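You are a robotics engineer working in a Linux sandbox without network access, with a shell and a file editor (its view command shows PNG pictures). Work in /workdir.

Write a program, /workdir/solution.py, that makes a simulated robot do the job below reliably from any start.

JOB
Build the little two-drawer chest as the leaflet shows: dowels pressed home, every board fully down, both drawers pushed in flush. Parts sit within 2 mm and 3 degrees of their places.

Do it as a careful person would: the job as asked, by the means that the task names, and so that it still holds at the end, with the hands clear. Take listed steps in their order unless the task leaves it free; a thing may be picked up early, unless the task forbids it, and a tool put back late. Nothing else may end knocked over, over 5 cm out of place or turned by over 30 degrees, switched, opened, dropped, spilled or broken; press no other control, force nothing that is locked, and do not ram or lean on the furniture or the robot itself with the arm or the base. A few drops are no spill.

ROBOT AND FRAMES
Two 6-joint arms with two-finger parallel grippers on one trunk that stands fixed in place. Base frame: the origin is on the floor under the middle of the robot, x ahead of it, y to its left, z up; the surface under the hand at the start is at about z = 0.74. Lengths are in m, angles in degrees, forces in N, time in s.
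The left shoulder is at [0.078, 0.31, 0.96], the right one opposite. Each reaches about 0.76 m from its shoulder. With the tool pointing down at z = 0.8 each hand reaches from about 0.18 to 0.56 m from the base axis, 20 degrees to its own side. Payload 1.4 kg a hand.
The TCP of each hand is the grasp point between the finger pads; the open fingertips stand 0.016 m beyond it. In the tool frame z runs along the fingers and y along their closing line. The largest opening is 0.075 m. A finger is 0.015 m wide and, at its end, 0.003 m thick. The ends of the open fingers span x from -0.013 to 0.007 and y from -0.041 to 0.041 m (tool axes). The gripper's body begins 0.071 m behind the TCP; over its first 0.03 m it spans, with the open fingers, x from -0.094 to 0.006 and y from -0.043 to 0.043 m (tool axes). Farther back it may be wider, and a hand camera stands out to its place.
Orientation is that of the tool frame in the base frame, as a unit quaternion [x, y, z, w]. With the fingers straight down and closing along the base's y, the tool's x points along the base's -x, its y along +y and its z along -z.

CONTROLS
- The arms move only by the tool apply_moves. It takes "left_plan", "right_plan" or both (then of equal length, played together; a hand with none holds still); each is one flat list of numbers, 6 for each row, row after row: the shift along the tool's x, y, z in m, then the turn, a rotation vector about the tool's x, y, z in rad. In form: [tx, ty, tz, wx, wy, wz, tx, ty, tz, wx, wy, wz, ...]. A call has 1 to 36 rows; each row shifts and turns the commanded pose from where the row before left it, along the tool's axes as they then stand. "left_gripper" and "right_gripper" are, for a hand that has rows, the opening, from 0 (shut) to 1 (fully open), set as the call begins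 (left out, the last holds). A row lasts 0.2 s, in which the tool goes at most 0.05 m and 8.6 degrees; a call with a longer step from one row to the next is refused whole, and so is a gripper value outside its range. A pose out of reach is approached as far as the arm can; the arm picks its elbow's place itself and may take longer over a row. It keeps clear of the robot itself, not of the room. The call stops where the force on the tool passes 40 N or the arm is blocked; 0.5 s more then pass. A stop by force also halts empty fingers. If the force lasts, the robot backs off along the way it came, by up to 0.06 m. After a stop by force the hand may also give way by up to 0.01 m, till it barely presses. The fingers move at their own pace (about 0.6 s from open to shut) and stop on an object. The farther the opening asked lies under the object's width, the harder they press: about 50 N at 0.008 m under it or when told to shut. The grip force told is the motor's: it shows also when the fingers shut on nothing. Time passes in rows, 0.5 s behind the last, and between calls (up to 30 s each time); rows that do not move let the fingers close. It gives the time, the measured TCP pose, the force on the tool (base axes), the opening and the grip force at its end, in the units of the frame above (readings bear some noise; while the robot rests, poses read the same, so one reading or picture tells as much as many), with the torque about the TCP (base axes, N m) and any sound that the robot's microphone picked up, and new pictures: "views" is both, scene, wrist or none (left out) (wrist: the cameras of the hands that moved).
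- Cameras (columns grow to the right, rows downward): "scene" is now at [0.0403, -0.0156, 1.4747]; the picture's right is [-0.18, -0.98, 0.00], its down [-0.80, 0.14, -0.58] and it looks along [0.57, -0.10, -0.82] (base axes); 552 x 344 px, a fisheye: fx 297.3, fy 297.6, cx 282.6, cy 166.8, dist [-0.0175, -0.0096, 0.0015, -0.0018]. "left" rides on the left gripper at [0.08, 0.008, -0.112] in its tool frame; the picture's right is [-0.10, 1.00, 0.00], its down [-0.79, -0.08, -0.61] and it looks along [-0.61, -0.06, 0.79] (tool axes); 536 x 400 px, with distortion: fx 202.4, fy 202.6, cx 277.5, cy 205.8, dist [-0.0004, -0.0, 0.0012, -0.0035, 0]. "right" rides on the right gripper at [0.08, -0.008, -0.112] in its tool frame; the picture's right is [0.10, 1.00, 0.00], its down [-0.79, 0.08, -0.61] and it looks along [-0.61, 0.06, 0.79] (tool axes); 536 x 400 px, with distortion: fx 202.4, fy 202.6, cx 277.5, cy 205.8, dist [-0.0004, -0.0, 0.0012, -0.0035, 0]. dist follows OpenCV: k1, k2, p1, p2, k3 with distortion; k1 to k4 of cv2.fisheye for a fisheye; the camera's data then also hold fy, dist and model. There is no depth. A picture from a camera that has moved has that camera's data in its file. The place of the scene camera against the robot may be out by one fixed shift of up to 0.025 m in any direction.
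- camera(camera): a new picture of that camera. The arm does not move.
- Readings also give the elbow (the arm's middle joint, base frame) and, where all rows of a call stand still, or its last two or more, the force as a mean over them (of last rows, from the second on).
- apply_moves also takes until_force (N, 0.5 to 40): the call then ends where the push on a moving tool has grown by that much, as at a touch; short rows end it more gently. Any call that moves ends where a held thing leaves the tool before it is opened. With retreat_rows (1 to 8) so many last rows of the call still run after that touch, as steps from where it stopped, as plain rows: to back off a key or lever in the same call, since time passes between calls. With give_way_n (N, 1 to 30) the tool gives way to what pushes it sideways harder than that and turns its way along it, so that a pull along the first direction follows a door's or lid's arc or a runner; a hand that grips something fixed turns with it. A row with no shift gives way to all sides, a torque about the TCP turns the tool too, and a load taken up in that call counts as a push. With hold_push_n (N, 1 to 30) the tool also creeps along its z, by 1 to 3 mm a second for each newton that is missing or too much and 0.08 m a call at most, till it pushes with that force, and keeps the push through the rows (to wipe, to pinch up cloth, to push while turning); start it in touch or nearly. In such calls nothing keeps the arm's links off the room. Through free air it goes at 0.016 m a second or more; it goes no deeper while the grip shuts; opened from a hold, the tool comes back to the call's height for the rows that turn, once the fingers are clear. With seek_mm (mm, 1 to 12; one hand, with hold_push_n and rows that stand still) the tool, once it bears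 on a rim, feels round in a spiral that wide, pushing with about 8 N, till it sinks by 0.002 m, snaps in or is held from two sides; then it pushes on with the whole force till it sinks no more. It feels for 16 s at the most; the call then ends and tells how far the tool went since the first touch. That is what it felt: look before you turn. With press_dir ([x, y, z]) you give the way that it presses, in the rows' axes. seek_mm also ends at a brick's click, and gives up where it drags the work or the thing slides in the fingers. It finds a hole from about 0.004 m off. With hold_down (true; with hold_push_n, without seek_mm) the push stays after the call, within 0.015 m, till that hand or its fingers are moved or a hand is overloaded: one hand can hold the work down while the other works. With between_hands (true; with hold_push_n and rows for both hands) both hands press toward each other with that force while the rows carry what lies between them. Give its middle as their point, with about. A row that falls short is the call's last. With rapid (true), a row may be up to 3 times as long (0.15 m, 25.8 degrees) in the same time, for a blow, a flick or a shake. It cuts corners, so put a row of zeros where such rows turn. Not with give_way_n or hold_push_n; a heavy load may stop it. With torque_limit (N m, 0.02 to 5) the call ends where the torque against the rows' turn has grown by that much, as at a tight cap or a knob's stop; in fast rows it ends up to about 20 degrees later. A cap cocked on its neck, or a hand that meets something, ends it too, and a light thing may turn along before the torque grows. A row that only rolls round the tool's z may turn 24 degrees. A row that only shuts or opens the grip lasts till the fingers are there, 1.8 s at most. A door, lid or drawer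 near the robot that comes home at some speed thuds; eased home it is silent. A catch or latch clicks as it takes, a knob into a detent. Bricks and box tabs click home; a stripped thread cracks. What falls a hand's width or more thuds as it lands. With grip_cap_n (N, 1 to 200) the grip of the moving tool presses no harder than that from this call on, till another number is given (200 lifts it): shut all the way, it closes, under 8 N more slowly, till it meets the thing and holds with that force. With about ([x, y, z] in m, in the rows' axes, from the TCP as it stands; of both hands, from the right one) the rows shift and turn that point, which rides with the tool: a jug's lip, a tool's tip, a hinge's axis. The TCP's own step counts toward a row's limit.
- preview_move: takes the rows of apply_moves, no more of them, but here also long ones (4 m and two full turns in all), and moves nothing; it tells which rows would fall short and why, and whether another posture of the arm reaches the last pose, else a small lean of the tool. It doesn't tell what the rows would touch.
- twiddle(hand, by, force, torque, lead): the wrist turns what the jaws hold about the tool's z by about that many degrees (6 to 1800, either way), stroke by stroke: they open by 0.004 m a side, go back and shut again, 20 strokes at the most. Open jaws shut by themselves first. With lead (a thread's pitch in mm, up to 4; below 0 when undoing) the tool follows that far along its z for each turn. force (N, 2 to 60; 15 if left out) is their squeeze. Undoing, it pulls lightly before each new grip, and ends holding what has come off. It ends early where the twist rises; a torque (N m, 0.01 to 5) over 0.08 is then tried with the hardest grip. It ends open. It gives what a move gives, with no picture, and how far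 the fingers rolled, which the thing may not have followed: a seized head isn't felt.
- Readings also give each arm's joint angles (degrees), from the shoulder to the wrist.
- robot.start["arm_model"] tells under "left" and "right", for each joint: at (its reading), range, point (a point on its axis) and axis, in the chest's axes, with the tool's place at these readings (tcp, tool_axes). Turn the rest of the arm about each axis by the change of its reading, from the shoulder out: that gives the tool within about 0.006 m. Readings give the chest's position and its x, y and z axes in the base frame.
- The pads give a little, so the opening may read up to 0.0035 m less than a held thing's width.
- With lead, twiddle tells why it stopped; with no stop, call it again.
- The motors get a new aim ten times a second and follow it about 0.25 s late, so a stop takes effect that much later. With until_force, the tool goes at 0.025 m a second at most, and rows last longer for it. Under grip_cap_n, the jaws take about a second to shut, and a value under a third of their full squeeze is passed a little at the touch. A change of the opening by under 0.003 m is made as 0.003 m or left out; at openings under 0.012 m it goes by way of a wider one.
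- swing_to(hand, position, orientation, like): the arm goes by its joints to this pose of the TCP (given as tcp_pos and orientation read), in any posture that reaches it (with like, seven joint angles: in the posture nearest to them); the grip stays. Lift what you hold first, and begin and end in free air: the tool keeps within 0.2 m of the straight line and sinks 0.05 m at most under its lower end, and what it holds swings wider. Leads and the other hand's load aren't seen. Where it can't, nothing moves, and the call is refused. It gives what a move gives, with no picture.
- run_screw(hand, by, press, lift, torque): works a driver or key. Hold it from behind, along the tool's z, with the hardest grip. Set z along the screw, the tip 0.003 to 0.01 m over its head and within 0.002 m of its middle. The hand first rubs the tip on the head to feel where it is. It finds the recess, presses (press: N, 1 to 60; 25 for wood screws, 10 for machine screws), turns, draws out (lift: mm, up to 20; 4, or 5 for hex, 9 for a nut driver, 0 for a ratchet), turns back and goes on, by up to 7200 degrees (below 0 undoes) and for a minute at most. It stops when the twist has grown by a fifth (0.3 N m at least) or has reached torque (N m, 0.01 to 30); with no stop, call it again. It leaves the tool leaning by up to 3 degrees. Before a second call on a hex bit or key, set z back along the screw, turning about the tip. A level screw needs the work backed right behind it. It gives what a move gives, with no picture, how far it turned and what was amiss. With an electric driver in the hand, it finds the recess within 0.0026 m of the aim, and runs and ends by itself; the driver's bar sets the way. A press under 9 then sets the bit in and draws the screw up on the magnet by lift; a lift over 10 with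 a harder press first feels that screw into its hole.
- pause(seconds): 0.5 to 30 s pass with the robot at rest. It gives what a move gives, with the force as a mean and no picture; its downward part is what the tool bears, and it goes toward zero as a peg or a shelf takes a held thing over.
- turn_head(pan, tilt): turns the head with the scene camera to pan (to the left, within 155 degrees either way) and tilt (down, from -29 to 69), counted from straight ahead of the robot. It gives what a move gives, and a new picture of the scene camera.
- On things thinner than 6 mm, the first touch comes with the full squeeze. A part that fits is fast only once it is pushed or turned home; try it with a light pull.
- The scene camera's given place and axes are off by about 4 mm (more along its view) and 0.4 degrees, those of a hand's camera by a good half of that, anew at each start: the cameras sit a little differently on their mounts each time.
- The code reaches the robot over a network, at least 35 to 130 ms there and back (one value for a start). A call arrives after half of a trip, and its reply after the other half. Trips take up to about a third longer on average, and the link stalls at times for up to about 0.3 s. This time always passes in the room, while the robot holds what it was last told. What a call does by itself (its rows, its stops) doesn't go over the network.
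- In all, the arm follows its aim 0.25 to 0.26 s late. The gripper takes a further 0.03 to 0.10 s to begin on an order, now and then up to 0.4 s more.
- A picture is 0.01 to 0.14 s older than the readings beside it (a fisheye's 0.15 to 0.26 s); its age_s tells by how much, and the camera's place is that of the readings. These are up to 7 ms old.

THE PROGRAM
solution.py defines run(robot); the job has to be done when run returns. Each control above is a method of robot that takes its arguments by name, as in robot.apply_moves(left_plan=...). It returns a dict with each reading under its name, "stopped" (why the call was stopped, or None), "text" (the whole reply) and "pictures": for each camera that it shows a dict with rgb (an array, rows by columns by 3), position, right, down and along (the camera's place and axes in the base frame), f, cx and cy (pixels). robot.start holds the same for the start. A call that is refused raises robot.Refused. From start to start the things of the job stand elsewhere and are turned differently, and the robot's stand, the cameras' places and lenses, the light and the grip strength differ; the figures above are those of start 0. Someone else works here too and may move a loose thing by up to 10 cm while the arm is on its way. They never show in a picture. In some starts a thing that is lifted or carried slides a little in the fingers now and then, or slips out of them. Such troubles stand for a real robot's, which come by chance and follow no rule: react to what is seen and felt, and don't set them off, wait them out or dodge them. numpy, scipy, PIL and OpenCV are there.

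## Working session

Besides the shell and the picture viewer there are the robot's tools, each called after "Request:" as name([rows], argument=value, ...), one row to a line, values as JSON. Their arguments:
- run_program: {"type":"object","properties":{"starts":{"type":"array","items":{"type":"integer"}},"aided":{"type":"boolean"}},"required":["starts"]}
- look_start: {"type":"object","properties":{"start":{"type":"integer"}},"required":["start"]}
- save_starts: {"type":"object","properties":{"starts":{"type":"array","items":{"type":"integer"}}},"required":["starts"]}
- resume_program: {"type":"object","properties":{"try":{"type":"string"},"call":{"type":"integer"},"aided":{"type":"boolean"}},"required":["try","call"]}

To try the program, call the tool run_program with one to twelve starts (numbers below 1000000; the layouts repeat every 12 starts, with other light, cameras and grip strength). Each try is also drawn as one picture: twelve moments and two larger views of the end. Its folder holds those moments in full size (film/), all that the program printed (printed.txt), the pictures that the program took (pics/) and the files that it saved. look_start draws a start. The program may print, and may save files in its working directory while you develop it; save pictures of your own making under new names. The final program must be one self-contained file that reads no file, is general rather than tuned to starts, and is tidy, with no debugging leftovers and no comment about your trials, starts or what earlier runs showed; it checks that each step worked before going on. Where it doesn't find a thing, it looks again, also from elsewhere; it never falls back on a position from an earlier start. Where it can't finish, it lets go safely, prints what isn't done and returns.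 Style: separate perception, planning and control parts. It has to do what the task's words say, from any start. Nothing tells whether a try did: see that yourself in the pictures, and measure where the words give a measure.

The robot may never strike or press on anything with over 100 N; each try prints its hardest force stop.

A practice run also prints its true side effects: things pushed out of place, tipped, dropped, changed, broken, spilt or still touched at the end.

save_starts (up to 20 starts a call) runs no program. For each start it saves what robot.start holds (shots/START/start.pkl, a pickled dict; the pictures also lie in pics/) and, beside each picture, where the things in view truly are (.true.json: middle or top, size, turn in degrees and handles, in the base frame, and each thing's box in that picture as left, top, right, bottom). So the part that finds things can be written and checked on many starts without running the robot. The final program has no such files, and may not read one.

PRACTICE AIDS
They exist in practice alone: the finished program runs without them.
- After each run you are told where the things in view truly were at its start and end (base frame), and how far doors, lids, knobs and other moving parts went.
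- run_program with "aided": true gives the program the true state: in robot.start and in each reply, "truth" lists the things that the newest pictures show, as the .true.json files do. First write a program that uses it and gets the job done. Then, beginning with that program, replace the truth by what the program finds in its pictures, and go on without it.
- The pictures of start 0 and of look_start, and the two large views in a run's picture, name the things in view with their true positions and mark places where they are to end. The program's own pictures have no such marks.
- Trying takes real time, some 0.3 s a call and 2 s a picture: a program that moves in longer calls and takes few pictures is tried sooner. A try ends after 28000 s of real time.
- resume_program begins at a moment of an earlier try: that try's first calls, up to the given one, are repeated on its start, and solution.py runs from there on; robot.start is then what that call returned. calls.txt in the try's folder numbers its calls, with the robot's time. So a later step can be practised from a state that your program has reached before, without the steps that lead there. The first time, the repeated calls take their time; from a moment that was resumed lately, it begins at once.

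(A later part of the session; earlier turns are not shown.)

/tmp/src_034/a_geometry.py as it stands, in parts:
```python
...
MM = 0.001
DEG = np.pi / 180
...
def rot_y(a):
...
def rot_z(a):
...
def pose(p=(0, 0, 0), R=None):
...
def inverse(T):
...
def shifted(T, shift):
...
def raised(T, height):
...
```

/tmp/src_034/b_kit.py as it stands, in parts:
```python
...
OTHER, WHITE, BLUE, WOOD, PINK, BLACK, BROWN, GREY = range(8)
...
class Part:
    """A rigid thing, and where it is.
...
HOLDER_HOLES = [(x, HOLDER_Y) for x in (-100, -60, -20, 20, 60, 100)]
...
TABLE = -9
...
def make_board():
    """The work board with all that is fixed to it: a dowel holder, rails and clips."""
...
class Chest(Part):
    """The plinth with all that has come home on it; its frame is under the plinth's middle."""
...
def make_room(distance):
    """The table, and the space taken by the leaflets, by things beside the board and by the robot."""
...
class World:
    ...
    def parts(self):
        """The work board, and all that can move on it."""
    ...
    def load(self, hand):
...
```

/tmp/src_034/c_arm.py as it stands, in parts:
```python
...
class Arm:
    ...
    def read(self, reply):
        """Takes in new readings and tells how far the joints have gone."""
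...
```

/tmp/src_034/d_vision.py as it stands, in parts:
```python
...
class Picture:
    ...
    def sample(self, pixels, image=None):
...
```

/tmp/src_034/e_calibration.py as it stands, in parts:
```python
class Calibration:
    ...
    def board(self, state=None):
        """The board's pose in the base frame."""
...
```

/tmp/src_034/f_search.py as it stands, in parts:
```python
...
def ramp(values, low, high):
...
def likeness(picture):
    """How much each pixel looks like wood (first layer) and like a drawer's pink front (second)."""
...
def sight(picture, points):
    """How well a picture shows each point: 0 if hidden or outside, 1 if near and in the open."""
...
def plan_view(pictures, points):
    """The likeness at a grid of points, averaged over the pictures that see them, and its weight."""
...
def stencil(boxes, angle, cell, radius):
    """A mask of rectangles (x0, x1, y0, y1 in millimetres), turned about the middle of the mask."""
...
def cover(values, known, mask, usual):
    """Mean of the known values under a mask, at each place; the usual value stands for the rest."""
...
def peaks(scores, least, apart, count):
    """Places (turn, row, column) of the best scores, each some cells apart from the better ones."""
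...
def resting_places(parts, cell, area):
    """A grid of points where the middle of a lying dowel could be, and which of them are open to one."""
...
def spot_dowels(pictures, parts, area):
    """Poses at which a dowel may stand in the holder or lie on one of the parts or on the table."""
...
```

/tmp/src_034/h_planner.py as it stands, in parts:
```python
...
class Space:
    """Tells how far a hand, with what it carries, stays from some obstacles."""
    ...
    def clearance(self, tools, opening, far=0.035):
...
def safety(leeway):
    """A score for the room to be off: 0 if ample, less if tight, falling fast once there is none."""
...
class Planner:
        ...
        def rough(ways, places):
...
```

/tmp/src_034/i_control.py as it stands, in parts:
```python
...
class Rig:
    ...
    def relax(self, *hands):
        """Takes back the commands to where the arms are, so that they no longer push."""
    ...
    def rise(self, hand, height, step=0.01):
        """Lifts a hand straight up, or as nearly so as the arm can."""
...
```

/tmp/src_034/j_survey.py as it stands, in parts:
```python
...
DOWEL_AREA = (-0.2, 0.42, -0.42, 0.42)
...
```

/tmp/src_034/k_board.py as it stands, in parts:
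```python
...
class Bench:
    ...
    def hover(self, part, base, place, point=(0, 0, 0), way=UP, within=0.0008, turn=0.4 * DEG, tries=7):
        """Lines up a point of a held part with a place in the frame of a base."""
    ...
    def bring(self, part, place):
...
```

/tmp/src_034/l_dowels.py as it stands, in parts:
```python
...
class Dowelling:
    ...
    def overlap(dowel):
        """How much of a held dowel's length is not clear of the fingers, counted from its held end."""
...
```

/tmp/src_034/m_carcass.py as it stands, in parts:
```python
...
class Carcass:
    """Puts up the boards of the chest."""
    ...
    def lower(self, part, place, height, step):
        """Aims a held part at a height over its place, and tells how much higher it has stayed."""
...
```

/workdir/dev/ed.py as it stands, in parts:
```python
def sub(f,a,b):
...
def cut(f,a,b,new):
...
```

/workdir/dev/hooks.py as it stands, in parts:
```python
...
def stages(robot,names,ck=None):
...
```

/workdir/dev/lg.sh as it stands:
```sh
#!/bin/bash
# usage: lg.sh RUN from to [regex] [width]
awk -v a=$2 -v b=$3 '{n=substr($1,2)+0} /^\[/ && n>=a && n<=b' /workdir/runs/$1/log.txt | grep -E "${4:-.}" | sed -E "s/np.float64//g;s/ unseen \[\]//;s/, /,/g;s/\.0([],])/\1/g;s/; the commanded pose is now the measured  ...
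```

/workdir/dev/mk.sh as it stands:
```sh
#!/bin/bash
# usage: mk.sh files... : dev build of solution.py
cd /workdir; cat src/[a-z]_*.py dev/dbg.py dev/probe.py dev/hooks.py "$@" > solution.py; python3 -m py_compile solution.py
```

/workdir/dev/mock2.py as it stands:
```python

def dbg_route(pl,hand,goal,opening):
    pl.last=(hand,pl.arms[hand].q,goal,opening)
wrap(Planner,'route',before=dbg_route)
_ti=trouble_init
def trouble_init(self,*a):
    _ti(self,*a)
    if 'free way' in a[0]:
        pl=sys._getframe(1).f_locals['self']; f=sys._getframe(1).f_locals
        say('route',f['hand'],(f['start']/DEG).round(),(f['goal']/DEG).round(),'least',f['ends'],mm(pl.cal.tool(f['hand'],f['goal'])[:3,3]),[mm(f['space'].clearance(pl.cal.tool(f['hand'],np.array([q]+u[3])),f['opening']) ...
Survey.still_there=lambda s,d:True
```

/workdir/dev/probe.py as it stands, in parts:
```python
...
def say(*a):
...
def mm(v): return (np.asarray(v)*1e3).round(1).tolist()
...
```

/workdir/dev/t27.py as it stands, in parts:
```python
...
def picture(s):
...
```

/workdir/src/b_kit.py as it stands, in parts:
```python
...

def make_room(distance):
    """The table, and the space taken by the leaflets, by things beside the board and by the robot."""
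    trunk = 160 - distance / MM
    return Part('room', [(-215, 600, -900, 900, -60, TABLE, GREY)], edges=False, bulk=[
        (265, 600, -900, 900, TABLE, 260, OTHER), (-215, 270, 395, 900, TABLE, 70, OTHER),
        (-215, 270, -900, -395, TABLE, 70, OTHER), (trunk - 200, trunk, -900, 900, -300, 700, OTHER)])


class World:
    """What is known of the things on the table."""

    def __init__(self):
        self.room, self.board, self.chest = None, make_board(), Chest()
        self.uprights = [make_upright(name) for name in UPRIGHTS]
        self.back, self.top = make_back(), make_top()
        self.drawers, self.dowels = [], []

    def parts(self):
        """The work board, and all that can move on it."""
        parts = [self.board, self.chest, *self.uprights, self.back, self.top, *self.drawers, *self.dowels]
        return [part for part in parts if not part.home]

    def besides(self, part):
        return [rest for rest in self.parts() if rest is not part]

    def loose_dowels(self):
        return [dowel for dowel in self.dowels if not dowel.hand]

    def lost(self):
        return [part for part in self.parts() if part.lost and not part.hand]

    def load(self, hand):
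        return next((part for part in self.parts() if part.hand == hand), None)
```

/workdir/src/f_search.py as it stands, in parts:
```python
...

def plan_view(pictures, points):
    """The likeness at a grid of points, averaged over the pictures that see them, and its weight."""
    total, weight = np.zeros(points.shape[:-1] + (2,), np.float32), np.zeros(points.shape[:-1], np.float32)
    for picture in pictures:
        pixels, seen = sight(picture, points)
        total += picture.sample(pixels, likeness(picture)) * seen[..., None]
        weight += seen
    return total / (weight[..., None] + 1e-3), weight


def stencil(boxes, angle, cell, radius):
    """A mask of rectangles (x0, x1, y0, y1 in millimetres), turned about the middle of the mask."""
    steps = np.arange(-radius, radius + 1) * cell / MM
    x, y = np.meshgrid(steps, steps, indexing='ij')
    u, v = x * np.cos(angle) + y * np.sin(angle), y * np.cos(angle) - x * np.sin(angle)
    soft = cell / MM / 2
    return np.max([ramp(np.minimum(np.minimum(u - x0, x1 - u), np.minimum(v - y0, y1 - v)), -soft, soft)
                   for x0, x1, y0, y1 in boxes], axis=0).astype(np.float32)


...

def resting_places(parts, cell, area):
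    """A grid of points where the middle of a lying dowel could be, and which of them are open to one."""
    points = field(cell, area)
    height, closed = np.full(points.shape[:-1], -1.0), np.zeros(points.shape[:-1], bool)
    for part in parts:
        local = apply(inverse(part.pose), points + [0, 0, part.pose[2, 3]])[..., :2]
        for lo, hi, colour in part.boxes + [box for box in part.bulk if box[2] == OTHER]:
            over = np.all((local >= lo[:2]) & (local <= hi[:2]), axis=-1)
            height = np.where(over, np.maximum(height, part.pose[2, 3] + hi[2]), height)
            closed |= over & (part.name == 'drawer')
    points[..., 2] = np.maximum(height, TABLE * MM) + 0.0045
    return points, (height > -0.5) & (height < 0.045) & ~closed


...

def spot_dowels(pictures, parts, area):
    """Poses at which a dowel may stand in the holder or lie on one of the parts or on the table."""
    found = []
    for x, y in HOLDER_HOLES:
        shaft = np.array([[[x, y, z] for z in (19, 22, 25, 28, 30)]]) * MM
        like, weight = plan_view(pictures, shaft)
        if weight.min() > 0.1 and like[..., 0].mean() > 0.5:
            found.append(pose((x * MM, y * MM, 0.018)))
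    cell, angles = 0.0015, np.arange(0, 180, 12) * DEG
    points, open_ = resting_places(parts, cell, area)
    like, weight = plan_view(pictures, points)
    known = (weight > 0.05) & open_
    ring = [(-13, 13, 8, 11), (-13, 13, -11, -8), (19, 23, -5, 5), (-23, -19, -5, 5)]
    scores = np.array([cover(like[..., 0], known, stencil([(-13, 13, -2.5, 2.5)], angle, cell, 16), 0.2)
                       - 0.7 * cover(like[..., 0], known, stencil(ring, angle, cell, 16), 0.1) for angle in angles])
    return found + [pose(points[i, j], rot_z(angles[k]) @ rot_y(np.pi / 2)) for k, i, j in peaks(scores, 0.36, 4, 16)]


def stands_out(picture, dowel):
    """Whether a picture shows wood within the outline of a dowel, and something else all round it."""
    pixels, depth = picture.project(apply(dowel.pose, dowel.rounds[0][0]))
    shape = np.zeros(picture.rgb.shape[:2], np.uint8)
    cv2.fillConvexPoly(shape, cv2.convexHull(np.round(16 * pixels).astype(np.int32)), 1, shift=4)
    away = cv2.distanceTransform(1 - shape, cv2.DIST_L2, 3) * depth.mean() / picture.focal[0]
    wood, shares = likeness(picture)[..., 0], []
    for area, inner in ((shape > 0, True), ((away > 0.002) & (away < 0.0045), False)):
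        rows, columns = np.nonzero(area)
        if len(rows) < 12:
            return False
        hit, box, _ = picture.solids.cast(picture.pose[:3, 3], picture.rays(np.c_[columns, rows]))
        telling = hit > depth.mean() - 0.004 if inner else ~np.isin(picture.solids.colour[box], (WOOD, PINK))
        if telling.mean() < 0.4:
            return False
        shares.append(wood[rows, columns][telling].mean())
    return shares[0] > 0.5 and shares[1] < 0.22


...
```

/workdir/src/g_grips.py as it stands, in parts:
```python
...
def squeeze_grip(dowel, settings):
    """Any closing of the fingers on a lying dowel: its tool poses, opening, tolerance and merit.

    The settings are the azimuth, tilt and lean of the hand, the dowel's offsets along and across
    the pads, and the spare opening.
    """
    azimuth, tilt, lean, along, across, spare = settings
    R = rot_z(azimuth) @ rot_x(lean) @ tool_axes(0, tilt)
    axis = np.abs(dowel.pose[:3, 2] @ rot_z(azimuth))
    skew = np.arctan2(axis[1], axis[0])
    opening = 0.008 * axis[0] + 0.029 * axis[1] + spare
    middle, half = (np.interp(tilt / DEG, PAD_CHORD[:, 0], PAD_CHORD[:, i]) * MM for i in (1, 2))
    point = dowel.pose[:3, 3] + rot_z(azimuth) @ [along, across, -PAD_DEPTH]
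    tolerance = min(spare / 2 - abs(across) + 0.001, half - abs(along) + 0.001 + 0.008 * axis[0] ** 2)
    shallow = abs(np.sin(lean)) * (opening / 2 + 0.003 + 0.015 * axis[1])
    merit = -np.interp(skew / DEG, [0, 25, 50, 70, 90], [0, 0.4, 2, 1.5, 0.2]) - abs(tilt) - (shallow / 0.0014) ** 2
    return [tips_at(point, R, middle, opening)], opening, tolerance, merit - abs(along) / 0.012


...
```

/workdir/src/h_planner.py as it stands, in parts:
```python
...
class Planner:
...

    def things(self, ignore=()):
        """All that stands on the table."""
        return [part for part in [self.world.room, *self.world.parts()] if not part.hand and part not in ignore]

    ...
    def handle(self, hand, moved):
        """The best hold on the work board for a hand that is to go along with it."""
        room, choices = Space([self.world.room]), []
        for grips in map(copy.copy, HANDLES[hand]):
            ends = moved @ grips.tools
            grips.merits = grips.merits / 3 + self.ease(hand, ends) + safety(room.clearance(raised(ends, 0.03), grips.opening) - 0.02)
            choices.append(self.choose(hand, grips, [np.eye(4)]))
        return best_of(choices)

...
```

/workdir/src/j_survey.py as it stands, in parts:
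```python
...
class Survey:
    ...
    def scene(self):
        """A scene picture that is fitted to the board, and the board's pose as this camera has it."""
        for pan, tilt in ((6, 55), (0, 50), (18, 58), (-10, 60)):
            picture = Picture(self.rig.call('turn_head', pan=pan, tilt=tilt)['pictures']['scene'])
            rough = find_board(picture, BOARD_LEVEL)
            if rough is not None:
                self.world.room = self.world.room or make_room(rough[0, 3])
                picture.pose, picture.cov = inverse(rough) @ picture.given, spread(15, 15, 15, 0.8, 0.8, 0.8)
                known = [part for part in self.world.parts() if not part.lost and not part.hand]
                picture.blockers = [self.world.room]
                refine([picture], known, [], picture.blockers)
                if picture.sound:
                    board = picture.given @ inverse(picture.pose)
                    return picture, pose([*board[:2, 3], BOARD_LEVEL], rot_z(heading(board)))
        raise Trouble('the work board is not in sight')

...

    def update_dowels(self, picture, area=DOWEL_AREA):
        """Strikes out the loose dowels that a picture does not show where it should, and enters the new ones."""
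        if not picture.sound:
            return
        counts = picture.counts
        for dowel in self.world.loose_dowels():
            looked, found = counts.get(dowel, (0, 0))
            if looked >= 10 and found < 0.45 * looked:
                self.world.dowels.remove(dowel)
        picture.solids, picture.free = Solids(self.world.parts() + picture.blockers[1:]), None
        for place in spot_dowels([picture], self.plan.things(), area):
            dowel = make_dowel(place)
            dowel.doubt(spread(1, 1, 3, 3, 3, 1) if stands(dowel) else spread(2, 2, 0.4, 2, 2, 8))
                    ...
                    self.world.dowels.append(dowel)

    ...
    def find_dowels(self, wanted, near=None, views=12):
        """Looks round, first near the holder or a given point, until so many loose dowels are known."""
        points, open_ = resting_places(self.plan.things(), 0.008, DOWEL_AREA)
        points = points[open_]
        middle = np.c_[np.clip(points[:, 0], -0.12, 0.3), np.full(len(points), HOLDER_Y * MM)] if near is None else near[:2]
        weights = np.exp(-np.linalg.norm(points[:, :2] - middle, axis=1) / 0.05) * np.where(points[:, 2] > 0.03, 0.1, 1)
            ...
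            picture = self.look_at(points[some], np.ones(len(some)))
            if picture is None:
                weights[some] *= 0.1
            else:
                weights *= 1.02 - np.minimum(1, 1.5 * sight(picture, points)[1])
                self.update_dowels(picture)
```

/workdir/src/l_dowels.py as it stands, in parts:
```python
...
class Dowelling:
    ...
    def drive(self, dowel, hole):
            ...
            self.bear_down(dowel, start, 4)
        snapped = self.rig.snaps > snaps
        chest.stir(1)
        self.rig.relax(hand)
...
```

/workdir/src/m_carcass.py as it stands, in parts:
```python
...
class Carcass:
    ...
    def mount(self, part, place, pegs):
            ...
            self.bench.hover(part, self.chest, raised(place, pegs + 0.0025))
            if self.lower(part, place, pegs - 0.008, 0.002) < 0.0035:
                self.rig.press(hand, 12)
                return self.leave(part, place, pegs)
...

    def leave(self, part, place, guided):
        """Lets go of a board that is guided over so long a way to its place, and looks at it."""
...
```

```bash
cd /workdir; cat > /tmp/e.py <<'E'
exec(open('/workdir/dev/ed.py').read())
cut(B,'def make_room(distance):','class World','''def make_room():
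    """The table, and the space taken by the leaflets and by things beside the board."""
    return Part('room', [(-215, 600, -900, 900, -60, TABLE, GREY)], edges=False, bulk=[
        (265, 600, -900, 900, TABLE, 260, OTHER), (-215, 270, 395, 900, TABLE, 70, OTHER), (-215, 270, -900, -395, TABLE, 70, OTHER)])


def make_trunk(at):
    """The space taken by the robot's trunk and by the mounts of its arms; its frame is the base frame."""
    return Part('trunk', edges=False, at=at, bulk=[
        (-50, 155, -900, 900, 400, 1400, OTHER), (0, 180, 120, 480, 400, 890, OTHER), (0, 180, -480, -120, 400, 890, OTHER)])


''')
sub(B,"self.room, self.board, self.chest = None, make_board(), Chest()","self.room, self.board, self.chest = make_room(), make_board(), Chest()")
sub(J,"                self.world.room = self.world.room or make_room(rough[0, 3])\n","")
sub(H,'''        """All that stands on the table."""
        return [part for part in [self.world.room, *self.world.parts()] if not part.hand and part not in ignore]''',
'''        """The room, the robot's trunk, and all that stands on the table."""
        return [part for part in [self.world.room, self.trunk(), *self.world.parts()] if not part.hand and part not in ignore]''')
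sub(H,'''    def things(self''','''    def trunk(self):
        return make_trunk(inverse(self.cal.board()))

    def things(self''')
sub(H,"room, choices = Space([self.world.room]), []","trunk, choices = Space([self.trunk()]), []")
sub(H,"safety(room.clearance(raised(ends, 0.03), grips.opening) - 0.02)","safety(trunk.clearance(ends, grips.opening))")
sub(G,"    merit = -np.interp(skew / DEG, [0, 25, 50, 70, 90], [0, 0.4, 2, 1.5, 0.2]) - abs(tilt) - (shallow / 0.0014) ** 2\n",
"""    # A dowel that lies askew has to swing round between the pads, and shoots off if their stretch is short.
    swing = np.interp(skew / DEG, [0, 25, 50, 70, 80, 90], [0, 0.4, 2, 2, 0.5, 0.2]) * (1 + 1.5 * ramp(tilt / DEG, 25, 42))
    merit = -swing - abs(tilt) - (shallow / 0.0014) ** 2
""")
sub(L,"        snapped = self.rig.snaps > snaps\n","        # Fingers that reach far down the dowel land on the plinth before it is home.\n        snapped = self.rig.snaps > snaps and self.overlap(dowel) < 0.0175\n")
sub(J,"        for place in spot_dowels([picture], self.plan.things(), area):\n","        for place in spot_dowels(picture, self.plan.things(), area) + spot_dowels(picture, *self.under_top()):\n")
sub(J,"    def update_dowels(",'''    def under_top(self):
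        """What a dowel can lie on if it has rolled under the loose top, and the area there."""
        top = self.world.top
        return self.plan.things([top]), np.repeat(top.pose[:2, 3], 2) + [-0.085, 0.085, -0.155, 0.155]

    def update_dowels(''')
cut(J,"        points, open_ = resting_places(self.plan.things(), 0.008, DOWEL_AREA)","        middle = np.c_","""        layers = resting_places(self.plan.things(), DOWEL_AREA, 0.008), resting_places(*self.under_top(), 0.02)
        points = np.vstack([points[open_] for points, open_ in layers])
""")
sub(J,"""            if picture is None:
                weights[some] *= 0.1
            else:
""","""            weights[some] *= 0.1 if picture is None else 0.7
            if picture is not None:
""")
sub(F,"def resting_places(parts, cell, area):","def resting_places(parts, area, cell):")
sub(F,"resting_places(parts, cell, area)","resting_places(parts, area, cell)")
cut(F,"def plan_view(pictures, points):","def stencil",'''def plan_view(picture, points):
    """The likeness to wood at a grid of points, and how well the picture shows them."""
    pixels, seen = sight(picture, points)
    return picture.sample(pixels, likeness(picture))[..., 0], seen


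''')
cut(F,"def spot_dowels(pictures, parts, area):","def stands_out",'''def spot_dowels(picture, parts, area):
    """Poses at which a dowel may stand in the holder or lie on one of the parts or on the table."""
    found = []
    for x, y in HOLDER_HOLES:
        wood, seen = plan_view(picture, np.array([[[x, y, z] for z in (19, 22, 25, 28, 30)]]) * MM)
        if seen.min() > 0.1 and wood.mean() > 0.5:
            found.append(pose((x * MM, y * MM, 0.018)))
    cell, angles = 0.0015, np.arange(0, 180, 12) * DEG
    points, open_ = resting_places(parts, area, cell)
    wood, seen = plan_view(picture, points)
    known = (seen > 0.05) & open_
    ring = [(-13, 13, 8, 11), (-13, 13, -11, -8), (19, 23, -5, 5), (-23, -19, -5, 5)]
    scores = np.array([cover(wood, known, stencil([(-13, 13, -2.5, 2.5)], angle, cell, 16), 0.2)
                       - 0.7 * cover(wood, known, stencil(ring, angle, cell, 16), 0.1) for angle in angles])
    return found + [pose(points[i, j], rot_z(angles[k]) @ rot_y(np.pi / 2)) for k, i, j in peaks(scores, 0.36, 4, 16)]


''')
sub(M,"""            if self.lower(part, place, pegs - 0.008, 0.002) < 0.0035:
""","""            self.lower(part, place, pegs - 0.005, 0.002)
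            self.rub(part, place, pegs - 0.0042)
            if self.lower(part, place, pegs - 0.0085, 0.002) < 0.004:
""")
sub(M,"    def leave(self",'''    def rub(self, part, place, sunk):
        """Moves a board that rests on its pegs round a small circle until it has sunk to a height; this also rights pegs that lean."""
        for turn in np.arange(0, 481, 60) * DEG:
            height = (part.pose - self.chest.pose @ place)[2, 3]
            if height < sunk:
                break
            self.lower(part, shifted(place, 0.0025 * rot_z(turn)[:, 0]), height - 0.0002, 0.002)

    def leave(self''')
E
python3 /tmp/e.py; grep -n "plan_view\|resting_places\|spot_dowels\|make_room\|world.room" src/*.py dev/hooks.py dev/mock.py dev/dbg.py | cut -c1-170; cat src/e_calibration.py | sed -n 1,60p
```

```text
src/b_kit.py:139:def make_room():
src/b_kit.py:155:        self.room, self.board, self.chest = make_room(), make_board(), Chest()
src/f_search.py:66:def plan_view(picture, points):
src/f_search.py:104:def resting_places(parts, area, cell):
src/f_search.py:166:def spot_dowels(picture, parts, area):
src/f_search.py:170:        wood, seen = plan_view(picture, np.array([[[x, y, z] for z in (19, 22, 25, 28, 30)]]) * MM)
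src/f_search.py:174:    points, open_ = resting_places(parts, area, cell)
src/f_search.py:175:    wood, seen = plan_view(picture, points)
src/h_planner.py:89:        return [part for part in [self.world.room, self.trunk(), *self.world.parts()] if not part.hand and part not in ignore]
src/i_control.py:218:        blockers = [self.world.room] + [self.plan.hand(hand) for hand in HANDS]
src/j_survey.py:35:                picture.blockers = [self.world.room]
src/j_survey.py:82:        self.world.room.pose = inverse(board) @ self.cal.board() @ self.world.room.pose
src/j_survey.py:162:        for place in spot_dowels(picture, self.plan.things(), area) + spot_dowels(picture, *self.under_top()):
src/j_survey.py:185:        layers = resting_places(self.plan.things(), DOWEL_AREA, 0.008), resting_places(*self.under_top(), 0.02)
dev/hooks.py:35:    wrap(Rig,'follow',lambda s,r,paths,*a,**k:len(paths)==2 and s.world.room and say('both',[mm(s.tool(h)[:3,3]) for h in HANDS],P.force))
dev/mock.py:37:    r=P.robot; w=sv.world; sv.cal.set_board(r.B,0,0); w.room=make_room(r.B[0,3])


class Calibration:
    """Learns from the pictures where the hands truly are for given joint readings.

    A Kalman filter holds the board's pose in the base frame and, for each arm, a shift and a
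    tilt of its base, joint offsets, sag, play, the camera's seat and a slowly changing rest.
    """

    BOARD = 4
    ARM = 35
    REST = np.r_[[0.15 * DEG] * 6, [0.4 * MM] * 3]
    PRIOR = np.r_[[12 * MM] * 3, [0.4 * DEG] * 2, np.array([1, 2, 2, 3, 2.5, 3.5]) * DEG, [0.7 * DEG] * 3,
                  [0.06 * DEG] * 6, [1.5 * MM] * 3, [0.2 * DEG] * 3, REST]
    PLAY = np.array([-0.03, -0.09, 0, -0.05, -0.1, -0.13]) * DEG
    NOISE = spread(0.15, 0.15, 0.15, 0.05, 0.05, 0.05)

    def __init__(self, seats):
        self.seat = seats
        self.fingers = {hand: inverse(seats[hand]) for hand in HANDS}
        self.state = np.zeros(self.BOARD + 2 * self.ARM)
        self.cov = np.diag(np.square(np.r_[np.zeros(self.BOARD), self.PRIOR, self.PRIOR]))

    def span(self, hand):
        first = self.BOARD + self.ARM * HANDS.index(hand)
        return slice(first, first + self.ARM)

    def board(self, state=None):
        """The board's pose in the base frame."""
        state = self.state if state is None else state
        return pose(state[:3], rot_z(state[3]))

    def set_board(self, T, shift, turn):
        self.state[:self.BOARD] = *T[:3, 3], heading(T)
        self.doubt_board(shift, turn, lift=shift / 2)

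    def doubt_board(self, shift, turn, lift=0.0):
        self.cov[:self.BOARD, :self.BOARD] += np.diag(np.square([shift, shift, lift, turn]))

    def terms(self, hand, state):
        """Board frame from the arm's own frame, and the camera's seat on the tool."""
        a = state[self.span(hand)]
        base = pose(SHOULDER[hand] + a[:3] + a[32:], rot_about([a[3], a[4], 0])) @ pose(-SHOULDER[hand])
        return inverse(self.board(state)) @ base, self.seat[hand] @ step_pose(a[20:26])

    def offsets(self, hand, q, sense, state):
        a = state[self.span(hand)]
        upper, fore, tool = np.sin([q[..., 1], q[..., 1] + q[..., 2] - FOREARM_BEND, q[..., 1:4].sum(axis=-1)])
        sag = np.stack([0 * upper, a[11] * (upper + fore), a[12] * fore, a[13] * tool, 0 * upper, 0 * upper], axis=-1)
        return a[5:11] + sag + (self.PLAY + a[14:20]) * sense + a[26:32]

    def camera(self, hand, q, sense, state=None):
        state = self.state if state is None else state
        frame, seat = self.terms(hand, state)
        true = q + self.offsets(hand, q, sense, state)
        return frame @ (forward(true, hand) if true.ndim == 1 else np.array([forward(t, hand) for t in true])) @ seat

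    def tool(self, hand, q, sense=0.0):
        """True pose of the fingers in the board frame, at one or many sets of readings."""
        return self.camera(hand, q, sense) @ self.fingers[hand]
```

```bash
cd /workdir; sed -i 's/; w.room=make_room(r.B\[0,3\])//' dev/mock.py; grep -n "make_room" dev/*.py | cut -c1-80; cat > dev/y6.py <<'E'
_mount=Carcass.mount
def mount(s,part,place,pegs):
    if not hasattr(part,'spoilt'):
        part.spoilt=1; a=np.random.default_rng(P.n).uniform(0,6.28); off=0.003*rot_z(a)[:,0]; say('== spoil',mm(off))
        s.bench.bring(part,s.chest.pose@raised(place,pegs+0.02)); s.bench.hover(part,s.chest,raised(shifted(place,off),pegs+0.0025))
        s.lower(part,shifted(place,1.7*off),pegs-0.008,0.002); s.rig.relax(part.hand); s.rig.rise(part.hand,0.012)
        say('== tilts',[min(t['tilt'],180-t['tilt']) for t in P.truth if t['name']=='fluted dowel'])
    return _mount(s,part,place,pegs)
Carcass.mount=mount
import os
def run(robot):
    t=robot.start['t']; ck=min(('034_start122','034_start124','034_start117','034_start119'),key=lambda r:abs(pickle.load(open(f'/workdir/runs/{r}/log.pkl','rb'))[pickle_n(r)][2]['t']-t))
    stages(robot,['stand_uprights','fit_back','put_top_on'],ck=ck+'/set_dowels')
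def pickle_n(r): return int([l for l in open(f'/workdir/runs/{r}/log.txt') if 'checkpoint set_dowels' in l][0][1:].split()[0])
E
dev/mk.sh dev/y6.py; grep "checkpoint set_dowels" runs/034_start1{22,24,17,19}/log.txt; head -3 runs/034_start122/calls.txt | cut -c1-150; sed -n 543,545p runs/034_start122/calls.txt | cut -c1-150
```

```text
dev/t22.py:8:            w=World(); w.room=make_room(rough[0,3])
dev/t25.py:1:exec(open('dev/t20.py').read().replace("World(B[0,3])","World(); w.
dev/t26.py:1:exec(open('dev/t20.py').read().replace("World(B[0,3])","World(); w.
dev/t28.py:14:        room=make_room(.5); room.pose=s['room']; bl=[room]+[make_h
dev/t30.py:1:exec(open('dev/t20.py').read().replace("World(B[0,3])","World(); w.
dev/t31.py:1:exec(open('dev/t20.py').read().replace("World(B[0,3])","World(); w.
dev/t32.py:6:        p=picture(s); w=World(); w.room=make_room(.5); w.room.pose=
dev/t34.py:4:    B,T,A,seats=LAY[st]; cal=Calibration(seats); w=World(); w.room=
dev/t35.py:8:    cal=Calibration(seats); w=World(); w.room=make_room(x); cal.set
dev/t36.py:9:    cal=Calibration(seats); w=World(); w.room=make_room(x); cal.set
runs/034_start122/log.txt:[544 1098s] checkpoint set_dowels
runs/034_start124/log.txt:[623 1295s] checkpoint set_dowels
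runs/034_start117/log.txt:[529 1051s] checkpoint set_dowels
runs/034_start119/log.txt:[745 1528s] checkpoint set_dowels
1 2.8 s apply_moves
2 4.1 s turn_head
3 10.1 s apply_moves
543 1097.2 s apply_moves
544 1098.0 s apply_moves
545 1104.9 s apply_moves
```

Request:
resume_program(try="034_start122", call=544, aided=true)

```text
start 122: the program ran to its end; ended at 1590 s after 255 calls; force stops 0; side effects: none; picture: runs/035_start122/film.png
truly, at the start (base frame, m): chest plinth middle [0.585, 0.2, 0.757], turned -90.0 degrees; chest side middle [0.5, 0.479, 0.791], turned -90.0 degrees; chest partition middle [0.493, 0.385, 0.791], turned -90.0 degrees; chest side middle [0.5, 0.432, 0.791], turned -90.0 degrees; hardboard back middle [0.5, 0.522, 0.786], turned 0.0 degrees; chest top middle [0.4, 0.2, 0.794], turned -90.0 degrees; trinket drawer middle [0.394, -0.1, 0.785], turned -7.0 degrees; trinket drawer middle [0.587, -0.08, 0.785], turned -90.0 degrees; fluted dowel middle [0.48, 0.022, 0.767], turned -76.0 degrees; fluted dowel middle [0.437, -0.002, 0.753], turned 68.0 degrees; fluted dowel middle [0.58, 0.053, 0.753], turned 52.0 degrees; blue work board middle [0.5, 0.2, 0.757], turned -90.0 degrees; folded teal t-shirt middle [0.51, -0.333, 0.771], turned -89.0 degrees; folded teal t-shirt middle [0.518, -0.328, 0.75], turned -91.0 degrees
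truly, at the end (base frame, m): chest plinth middle [0.438, 0.2, 0.757], turned -90.0 degrees; chest side middle [0.437, 0.328, 0.808], turned -89.0 degrees; chest partition middle [0.431, 0.2, 0.808], turned -90.0 degrees; chest side middle [0.438, 0.073, 0.808], turned -90.0 degrees; chest top middle [0.437, 0.2, 0.862], turned -90.0 degrees; trinket drawer middle [0.216, -0.131, 0.785], turned 0.0 degrees; trinket drawer middle [0.424, -0.104, 0.785], turned -89.0 degrees; blue work board middle [0.352, 0.198, 0.757], turned -90.0 degrees; folded teal t-shirt middle [0.51, -0.333, 0.771], turned -89.0 degrees; folded teal t-shirt middle [0.518, -0.328, 0.75], turned -91.0 degrees; chest leaflet middle [0.832, 0.122, 0.873], turned -96.0 degrees
stand_uprights 712 1411; fit_back 753 1502; put_top_on 799 1590; calls 799 t 1589.6 cpu 21
```

Request:
resume_program(try="034_start117", call=529, aided=true)

```text
start 117: the program ran to its end; ended at 1586 s after 278 calls; force stops 0; side effects: none; picture: runs/036_start117/film.png
truly, at the start (base frame, m): chest plinth middle [0.585, 0.1, 0.757], turned -90.0 degrees; chest side middle [0.5, 0.379, 0.791], turned -90.0 degrees; chest partition middle [0.493, 0.285, 0.791], turned -90.0 degrees; chest side middle [0.5, 0.332, 0.791], turned -90.0 degrees; hardboard back middle [0.5, 0.422, 0.786], turned 0.0 degrees; chest top middle [0.4, 0.1, 0.794], turned -90.0 degrees; trinket drawer middle [0.415, -0.18, 0.785], turned -90.0 degrees; trinket drawer middle [0.582, -0.2, 0.785], turned 78.0 degrees; fluted dowel middle [0.492, -0.018, 0.753], turned -57.0 degrees; fluted dowel middle [0.442, -0.048, 0.753], turned -50.0 degrees; fluted dowel middle [0.478, -0.049, 0.753], turned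 87.0 degrees; fluted dowel middle [0.522, -0.103, 0.753], turned 95.0 degrees; folded teal t-shirt middle [0.51, -0.433, 0.771], turned -89.0 degrees; blue work board middle [0.5, 0.1, 0.757], turned -90.0 degrees; folded teal t-shirt middle [0.518, -0.428, 0.75], turned -91.0 degrees
truly, at the end (base frame, m): chest plinth middle [0.438, 0.101, 0.757], turned -90.0 degrees; chest side middle [0.439, 0.228, 0.808], turned -90.0 degrees; chest partition middle [0.432, 0.101, 0.808], turned -90.0 degrees; chest side middle [0.438, -0.027, 0.808], turned -90.0 degrees; chest top middle [0.438, 0.101, 0.861], turned -90.0 degrees; trinket drawer middle [0.267, -0.178, 0.785], turned -90.0 degrees; trinket drawer middle [0.434, -0.199, 0.785], turned 77.0 degrees; blue work board middle [0.353, 0.101, 0.757], turned -90.0 degrees; folded teal t-shirt middle [0.51, -0.433, 0.771], turned -89.0 degrees; folded teal t-shirt middle [0.518, -0.428, 0.75], turned -91.0 degrees; purple t-shirt middle [0.529, 0.608, 0.773], its own corners (two of the hem, then the upper outer ends) [[0.551, 0.551, 0.741], [0.504, 0.601, 0.741], [0.539, 0.713, 0.744], [0.565, 0.636, 0.741]], the middle of its top edge [0.559, 0.62, 0.802], 18% lying open
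stand_uprights 698 1370; fit_back 746 1470; put_top_on 807 1586; calls 807 t 1586.3 cpu 25
```

```bash
cd /workdir; for r in 035_start122 036_start117; do echo $r; dev/lg.sh $r 0 2000 'spoil|tilts|lower (p|r|l|t)|TROUBLE' 120 | sed -E 's/lower //;s/\],\[[-0-9.,]*\]\)/)/' ; done | cut -c1-90; python3 dev/tilts.py 035_start122 036_start117 | cut -c1-120
```

```text
035_start122
587 == spoil [-1,2.8,0]
594 partition 11.0 stays 5.1 ([-2.3,3.6,32.9) [0,1,18]
596 == tilts [1,3,1,0,0,0]
607 partition 14.0 stays 3.0 ([1,0.4,33.8) [-2,0,10]
608 partition 16.6 stays 0.7 ([1.4,0.2,34.1) [-4,1,8]
609 partition 16.9 stays 0.5 ([1.4,2,34.1) [2,-2,4]
610 partition 16.9 stays 0.3 ([1.2,1.9,34.1) [3,-3,5]
611 partition 16.9 stays 0.5 ([-0.2,0.4,34.2) [-1,0,1]
612 partition 17.0 stays 0.5 ([-0.3,-0.4,34.3) [-3,1,6]
613 partition 17.1 stays 0.6 ([-0.4,-1.4,34.5) [-4,2,6]
614 partition 17.3 stays 0.0 ([1.6,-0.3,34.1) [-5,3,7]
615 partition 16.9 stays -2.1 ([0.6,-0,31.7) [4,-1,-1]
616 partition 10.5 stays 0.9 ([-0.2,-1.2,28.2) [5,0,-1]
634 == spoil [2.7,-1.3,0]
640 right side 11.0 stays -0.2 ([1.6,-127.3,27.8) [-2,0,1]
642 == tilts [1,0,0,0]
654 right side 14.0 stays 1.1 ([0.7,-127.5,32.1) [-2,1,0]
655 right side 14.9 stays 0.4 ([1.2,-127.3,32.4) [-4,3,-1]
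656 right side 15.2 stays 1.2 ([1.5,-126.2,33.4) [4,-2,-2]
657 right side 16.2 stays -1.9 ([0.1,-127,31.3) [3,-2,-2]
658 right side 10.5 stays 0.9 ([-0,-126.8,28.5) [-1,0,0]
681 == spoil [-3,0.3,0]
689 left side 11.0 stays 5.7 ([-3.7,128.4,33.4) [-2,0,14]
691 == tilts []
703 left side 14.0 stays 0.6 ([1,128,31.2) [-1,0,1]
704 left side 10.5 stays -0.2 ([0.4,127.4,26.9) [1,0,-2]
762 == spoil [0.6,2.9,0]
770 top 1.7 stays 4.0 ([4.3,4.3,97.2) [6,-2,7]
772 == tilts []
789 top 4.7 stays 0.9 ([-1.7,-0.2,97.2) [1,-1,-3]
790 top 1.2 stays -0.5 ([-1.5,0,92.3) [4,-2,3]
036_start117
571 TROUBLE row 1 (left hand): the held thing left the tool
592 == spoil [2.6,1.4,0]
598 partition 11.0 stays 6.3 ([3.4,2,33.9) [-2,0,15]
600 == tilts [0,0,1,0,3,1]
608 partition 14.0 stays 3.5 ([-0,0.6,34.1) [-2,0,9]
609 partition 16.9 stays -0.3 ([0.3,1,33.2) [0,0,1]
610 partition 16.0 stays -3.5 ([-0.1,1.8,29.1) [4,-2,-2]
611 partition 10.5 stays -0.1 ([-0.5,0.9,27) [5,-2,0]
629 == spoil [2.2,-2,0]
641 right side 11.0 stays 7.8 ([4.8,-132,35.5) [3,-3,13]
643 == tilts [0,1]
650 right side 14.0 stays 1.1 ([0.6,-126.9,31.8) [5,-4,0]
651 right side 14.6 stays 0.6 ([0.6,-126.2,32) [-4,4,-1]
652 right side 14.8 stays 0.0 ([1.1,-125.8,31.6) [4,-5,-2]
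653 right side 10.5 stays 1.1 ([-0.8,-127,28.3) [2,0,-2]
674 == spoil [-1.7,2.5,0]
681 left side 11.0 stays 6.7 ([-1.9,131.5,34.7) [0,0,20]
683 == tilts []
689 left side 14.0 stays -4.7 ([-0.3,128.1,26.3) [2,-1,0]
690 left side 10.5 stays -1.2 ([-0.4,127.8,26.3) [0,0,-2]
757 == spoil [-1,-2.8,0]
773 top 1.7 stays -1.4 ([-0.5,-4.4,92) [5,-1,-1]
775 == tilts []
788 top 4.7 stays 4.2 ([-3.3,1,100.6) [5,-3,3]
789 top 8.4 stays 0.8 ([1.4,0.6,100.8) [-6,3,-6]
790 top 8.6 stays -0.3 ([2.1,2.6,100) [6,-3,-4]
791 top 7.8 stays 0.4 ([0.8,1.5,99.9) [6,-2,-4]
792 top 7.7 stays 1.0 ([-0.4,-0,100.5) [7,-2,-2]
793 top 8.3 stays 1.3 ([-1.9,-1.8,101.3) [-6,4,-4]
794 top 9.1 stays 0.3 ([-0.7,-1.5,101.1) [-7,3,-4]
795 top 8.9 stays 0.9 ([1.9,0.3,101.5) [-5,1,-2]
796 top 9.3 stays -1.3 ([0.1,2.4,99.7) [7,-3,-3]
797 top 7.5 stays 0.4 ([-0.1,2.2,99.5) [7,-2,-4]
798 top 1.2 stays 0.4 ([-0.5,1.6,93.3) [1,0,-2]
035_start122
  (0, 0) 0:1 64:2 72:1 77:1
  (1, 0) 0:0 50:3 63:9 66:8 67:6 70:8 71:2 73:1 77:1
  (1, 1) 0:1 111:0 138:0
  (0, -1) 0:1 33:0 119:0
  (1, -1) 0:0 119:0
  (0, 1) 3:1 32:0 138:0
036_start117
  (0, -1) 0:0 129:0
  (0, 1) 0:0 146:0
  (0, 0) 0:1 81:0 87:0
  (1, -1) 0:0 129:0
  (1, 0) 0:1 69:3 79:7 80:4 81:2 87:2
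  (1, 1) 0:1 146:1
```

```bash
cd /workdir; wc -l src/*.py; cat dev/mk_all.sh; cat dev/mk.sh; cat dev/y3.py
```

```text
   118 src/a_geometry.py
   175 src/b_kit.py
   149 src/c_arm.py
   391 src/d_vision.py
    97 src/e_calibration.py
   230 src/f_search.py
   169 src/g_grips.py
   426 src/h_planner.py
   231 src/i_control.py
   197 src/j_survey.py
   183 src/k_board.py
   289 src/l_dowels.py
   197 src/m_carcass.py
   147 src/n_drawers.py
   123 src/z_job.py
    19 src/zz_run.py
  3141 total
#!/bin/bash
cd /workdir; dev/mk.sh dev/y3.py; (timeout 570 python3 dev/mock.py 0 1 2 3 4 5 > /tmp/m1.txt 2>&1 & timeout 570 python3 dev/mock.py 6 7 8 9 10 11 > /tmp/m2.txt 2>&1; wait); cat /tmp/m1.txt /tmp/m2.txt | grep -v '^ \|^$' | sed 's/draw_board_near/near/;s/set_dowels/dow/;s/stand_uprights/up/;s/slide_drawers_in/drw/;s/put_//g' | cut -c1-200
#!/bin/bash
# usage: mk.sh files... : dev build of solution.py
cd /workdir; cat src/[a-z]_*.py dev/dbg.py dev/probe.py dev/hooks.py "$@" > solution.py; python3 -m py_compile solution.py
def run(robot): stages(robot,['set_dowels','stand_uprights','fit_back','put_top_on','slide_drawers_in','put_board_back',lambda j:j.rig.park(*HANDS)])
```

```bash
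cd /workdir; dev/mk_all.sh
```

```text
layout 0: dow 747 1257; up 941 1572; fit_back 1003 1686; top_on 1057 1788; drw 1249 2138; board_back 1287 2206; <lambda> 1289 2215; calls 1289 t 2215.000000000009 cpu 77
layout 1: dow 729 1201; up 933 1537; fit_back 997 1654; top_on 1051 1749; drw 1244 2086; board_back 1277 2142; <lambda> 1279 2151; calls 1279 t 2150.800000000009 cpu 68
layout 2: FAILED dow ce
Trouble: no loose dowel can be taken
calls 678 t 1071.3999999999924 cpu 24
layout 3: dow 656 1108; up 843 1422; fit_back 907 1537; top_on 960 1632; drw 1130 1936; board_back 1167 2003; <lambda> 1169 2012; calls 1169 t 2012.000000000002 cpu 65
layout 4: dow 782 1287; up 973 1596; fit_back 1038 1712; top_on 1092 1803; drw 1316 2196; board_back 1346 2248; <lambda> 1348 2257; calls 1348 t 2256.600000000009 cpu 66
layout 5: dow 680 1131; up 879 1470; fit_back 943 1586; top_on 997 1677; drw 1188 2016; board_back 1221 2071; <lambda> 1223 2080; calls 1223 t 2080.0000000000027 cpu 64
layout 6: dow 723 1207; up 946 1590; FAILED fit_back ~~~~~~~~~^^^^^^^^^^^^^^
Trouble: the hands find no place to pass the back
calls 970 t 1619.599999999999 cpu 49
layout 7: dow 742 1238; up 946 1568; fit_back 1009 1684; top_on 1062 1775; drw 1242 2076; board_back 1277 2136; <lambda> 1279 2145; calls 1279 t 2145.0000000000105 cpu 63
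layout 8: dow 659 1118; up 896 1513; fit_back 978 1657; top_on 1031 1749; drw 1224 2083; board_back 1258 2146; <lambda> 1260 2155; calls 1260 t 2154.800000000008 cpu 73
layout 9: dow 694 1139; up 881 1448; fit_back 941 1560; top_on 997 1662; drw 1181 1986; board_back 1217 2045; <lambda> 1219 2054; calls 1219 t 2054.0000000000023 cpu 66
layout 10: dow 596 1033; up 808 1388; FAILED fit_back ~~~~~~~~~^^^^^^^^^^^^^^
Trouble: the hands find no place to pass the back
calls 836 t 1423.7999999999965 cpu 40
layout 11: dow 722 1222; up 932 1575; fit_back 1017 1728; top_on 1071 1824; drw 1275 2169; board_back 1312 2230; <lambda> 1314 2239; calls 1314 t 2239.2000000000053 cpu 71
```

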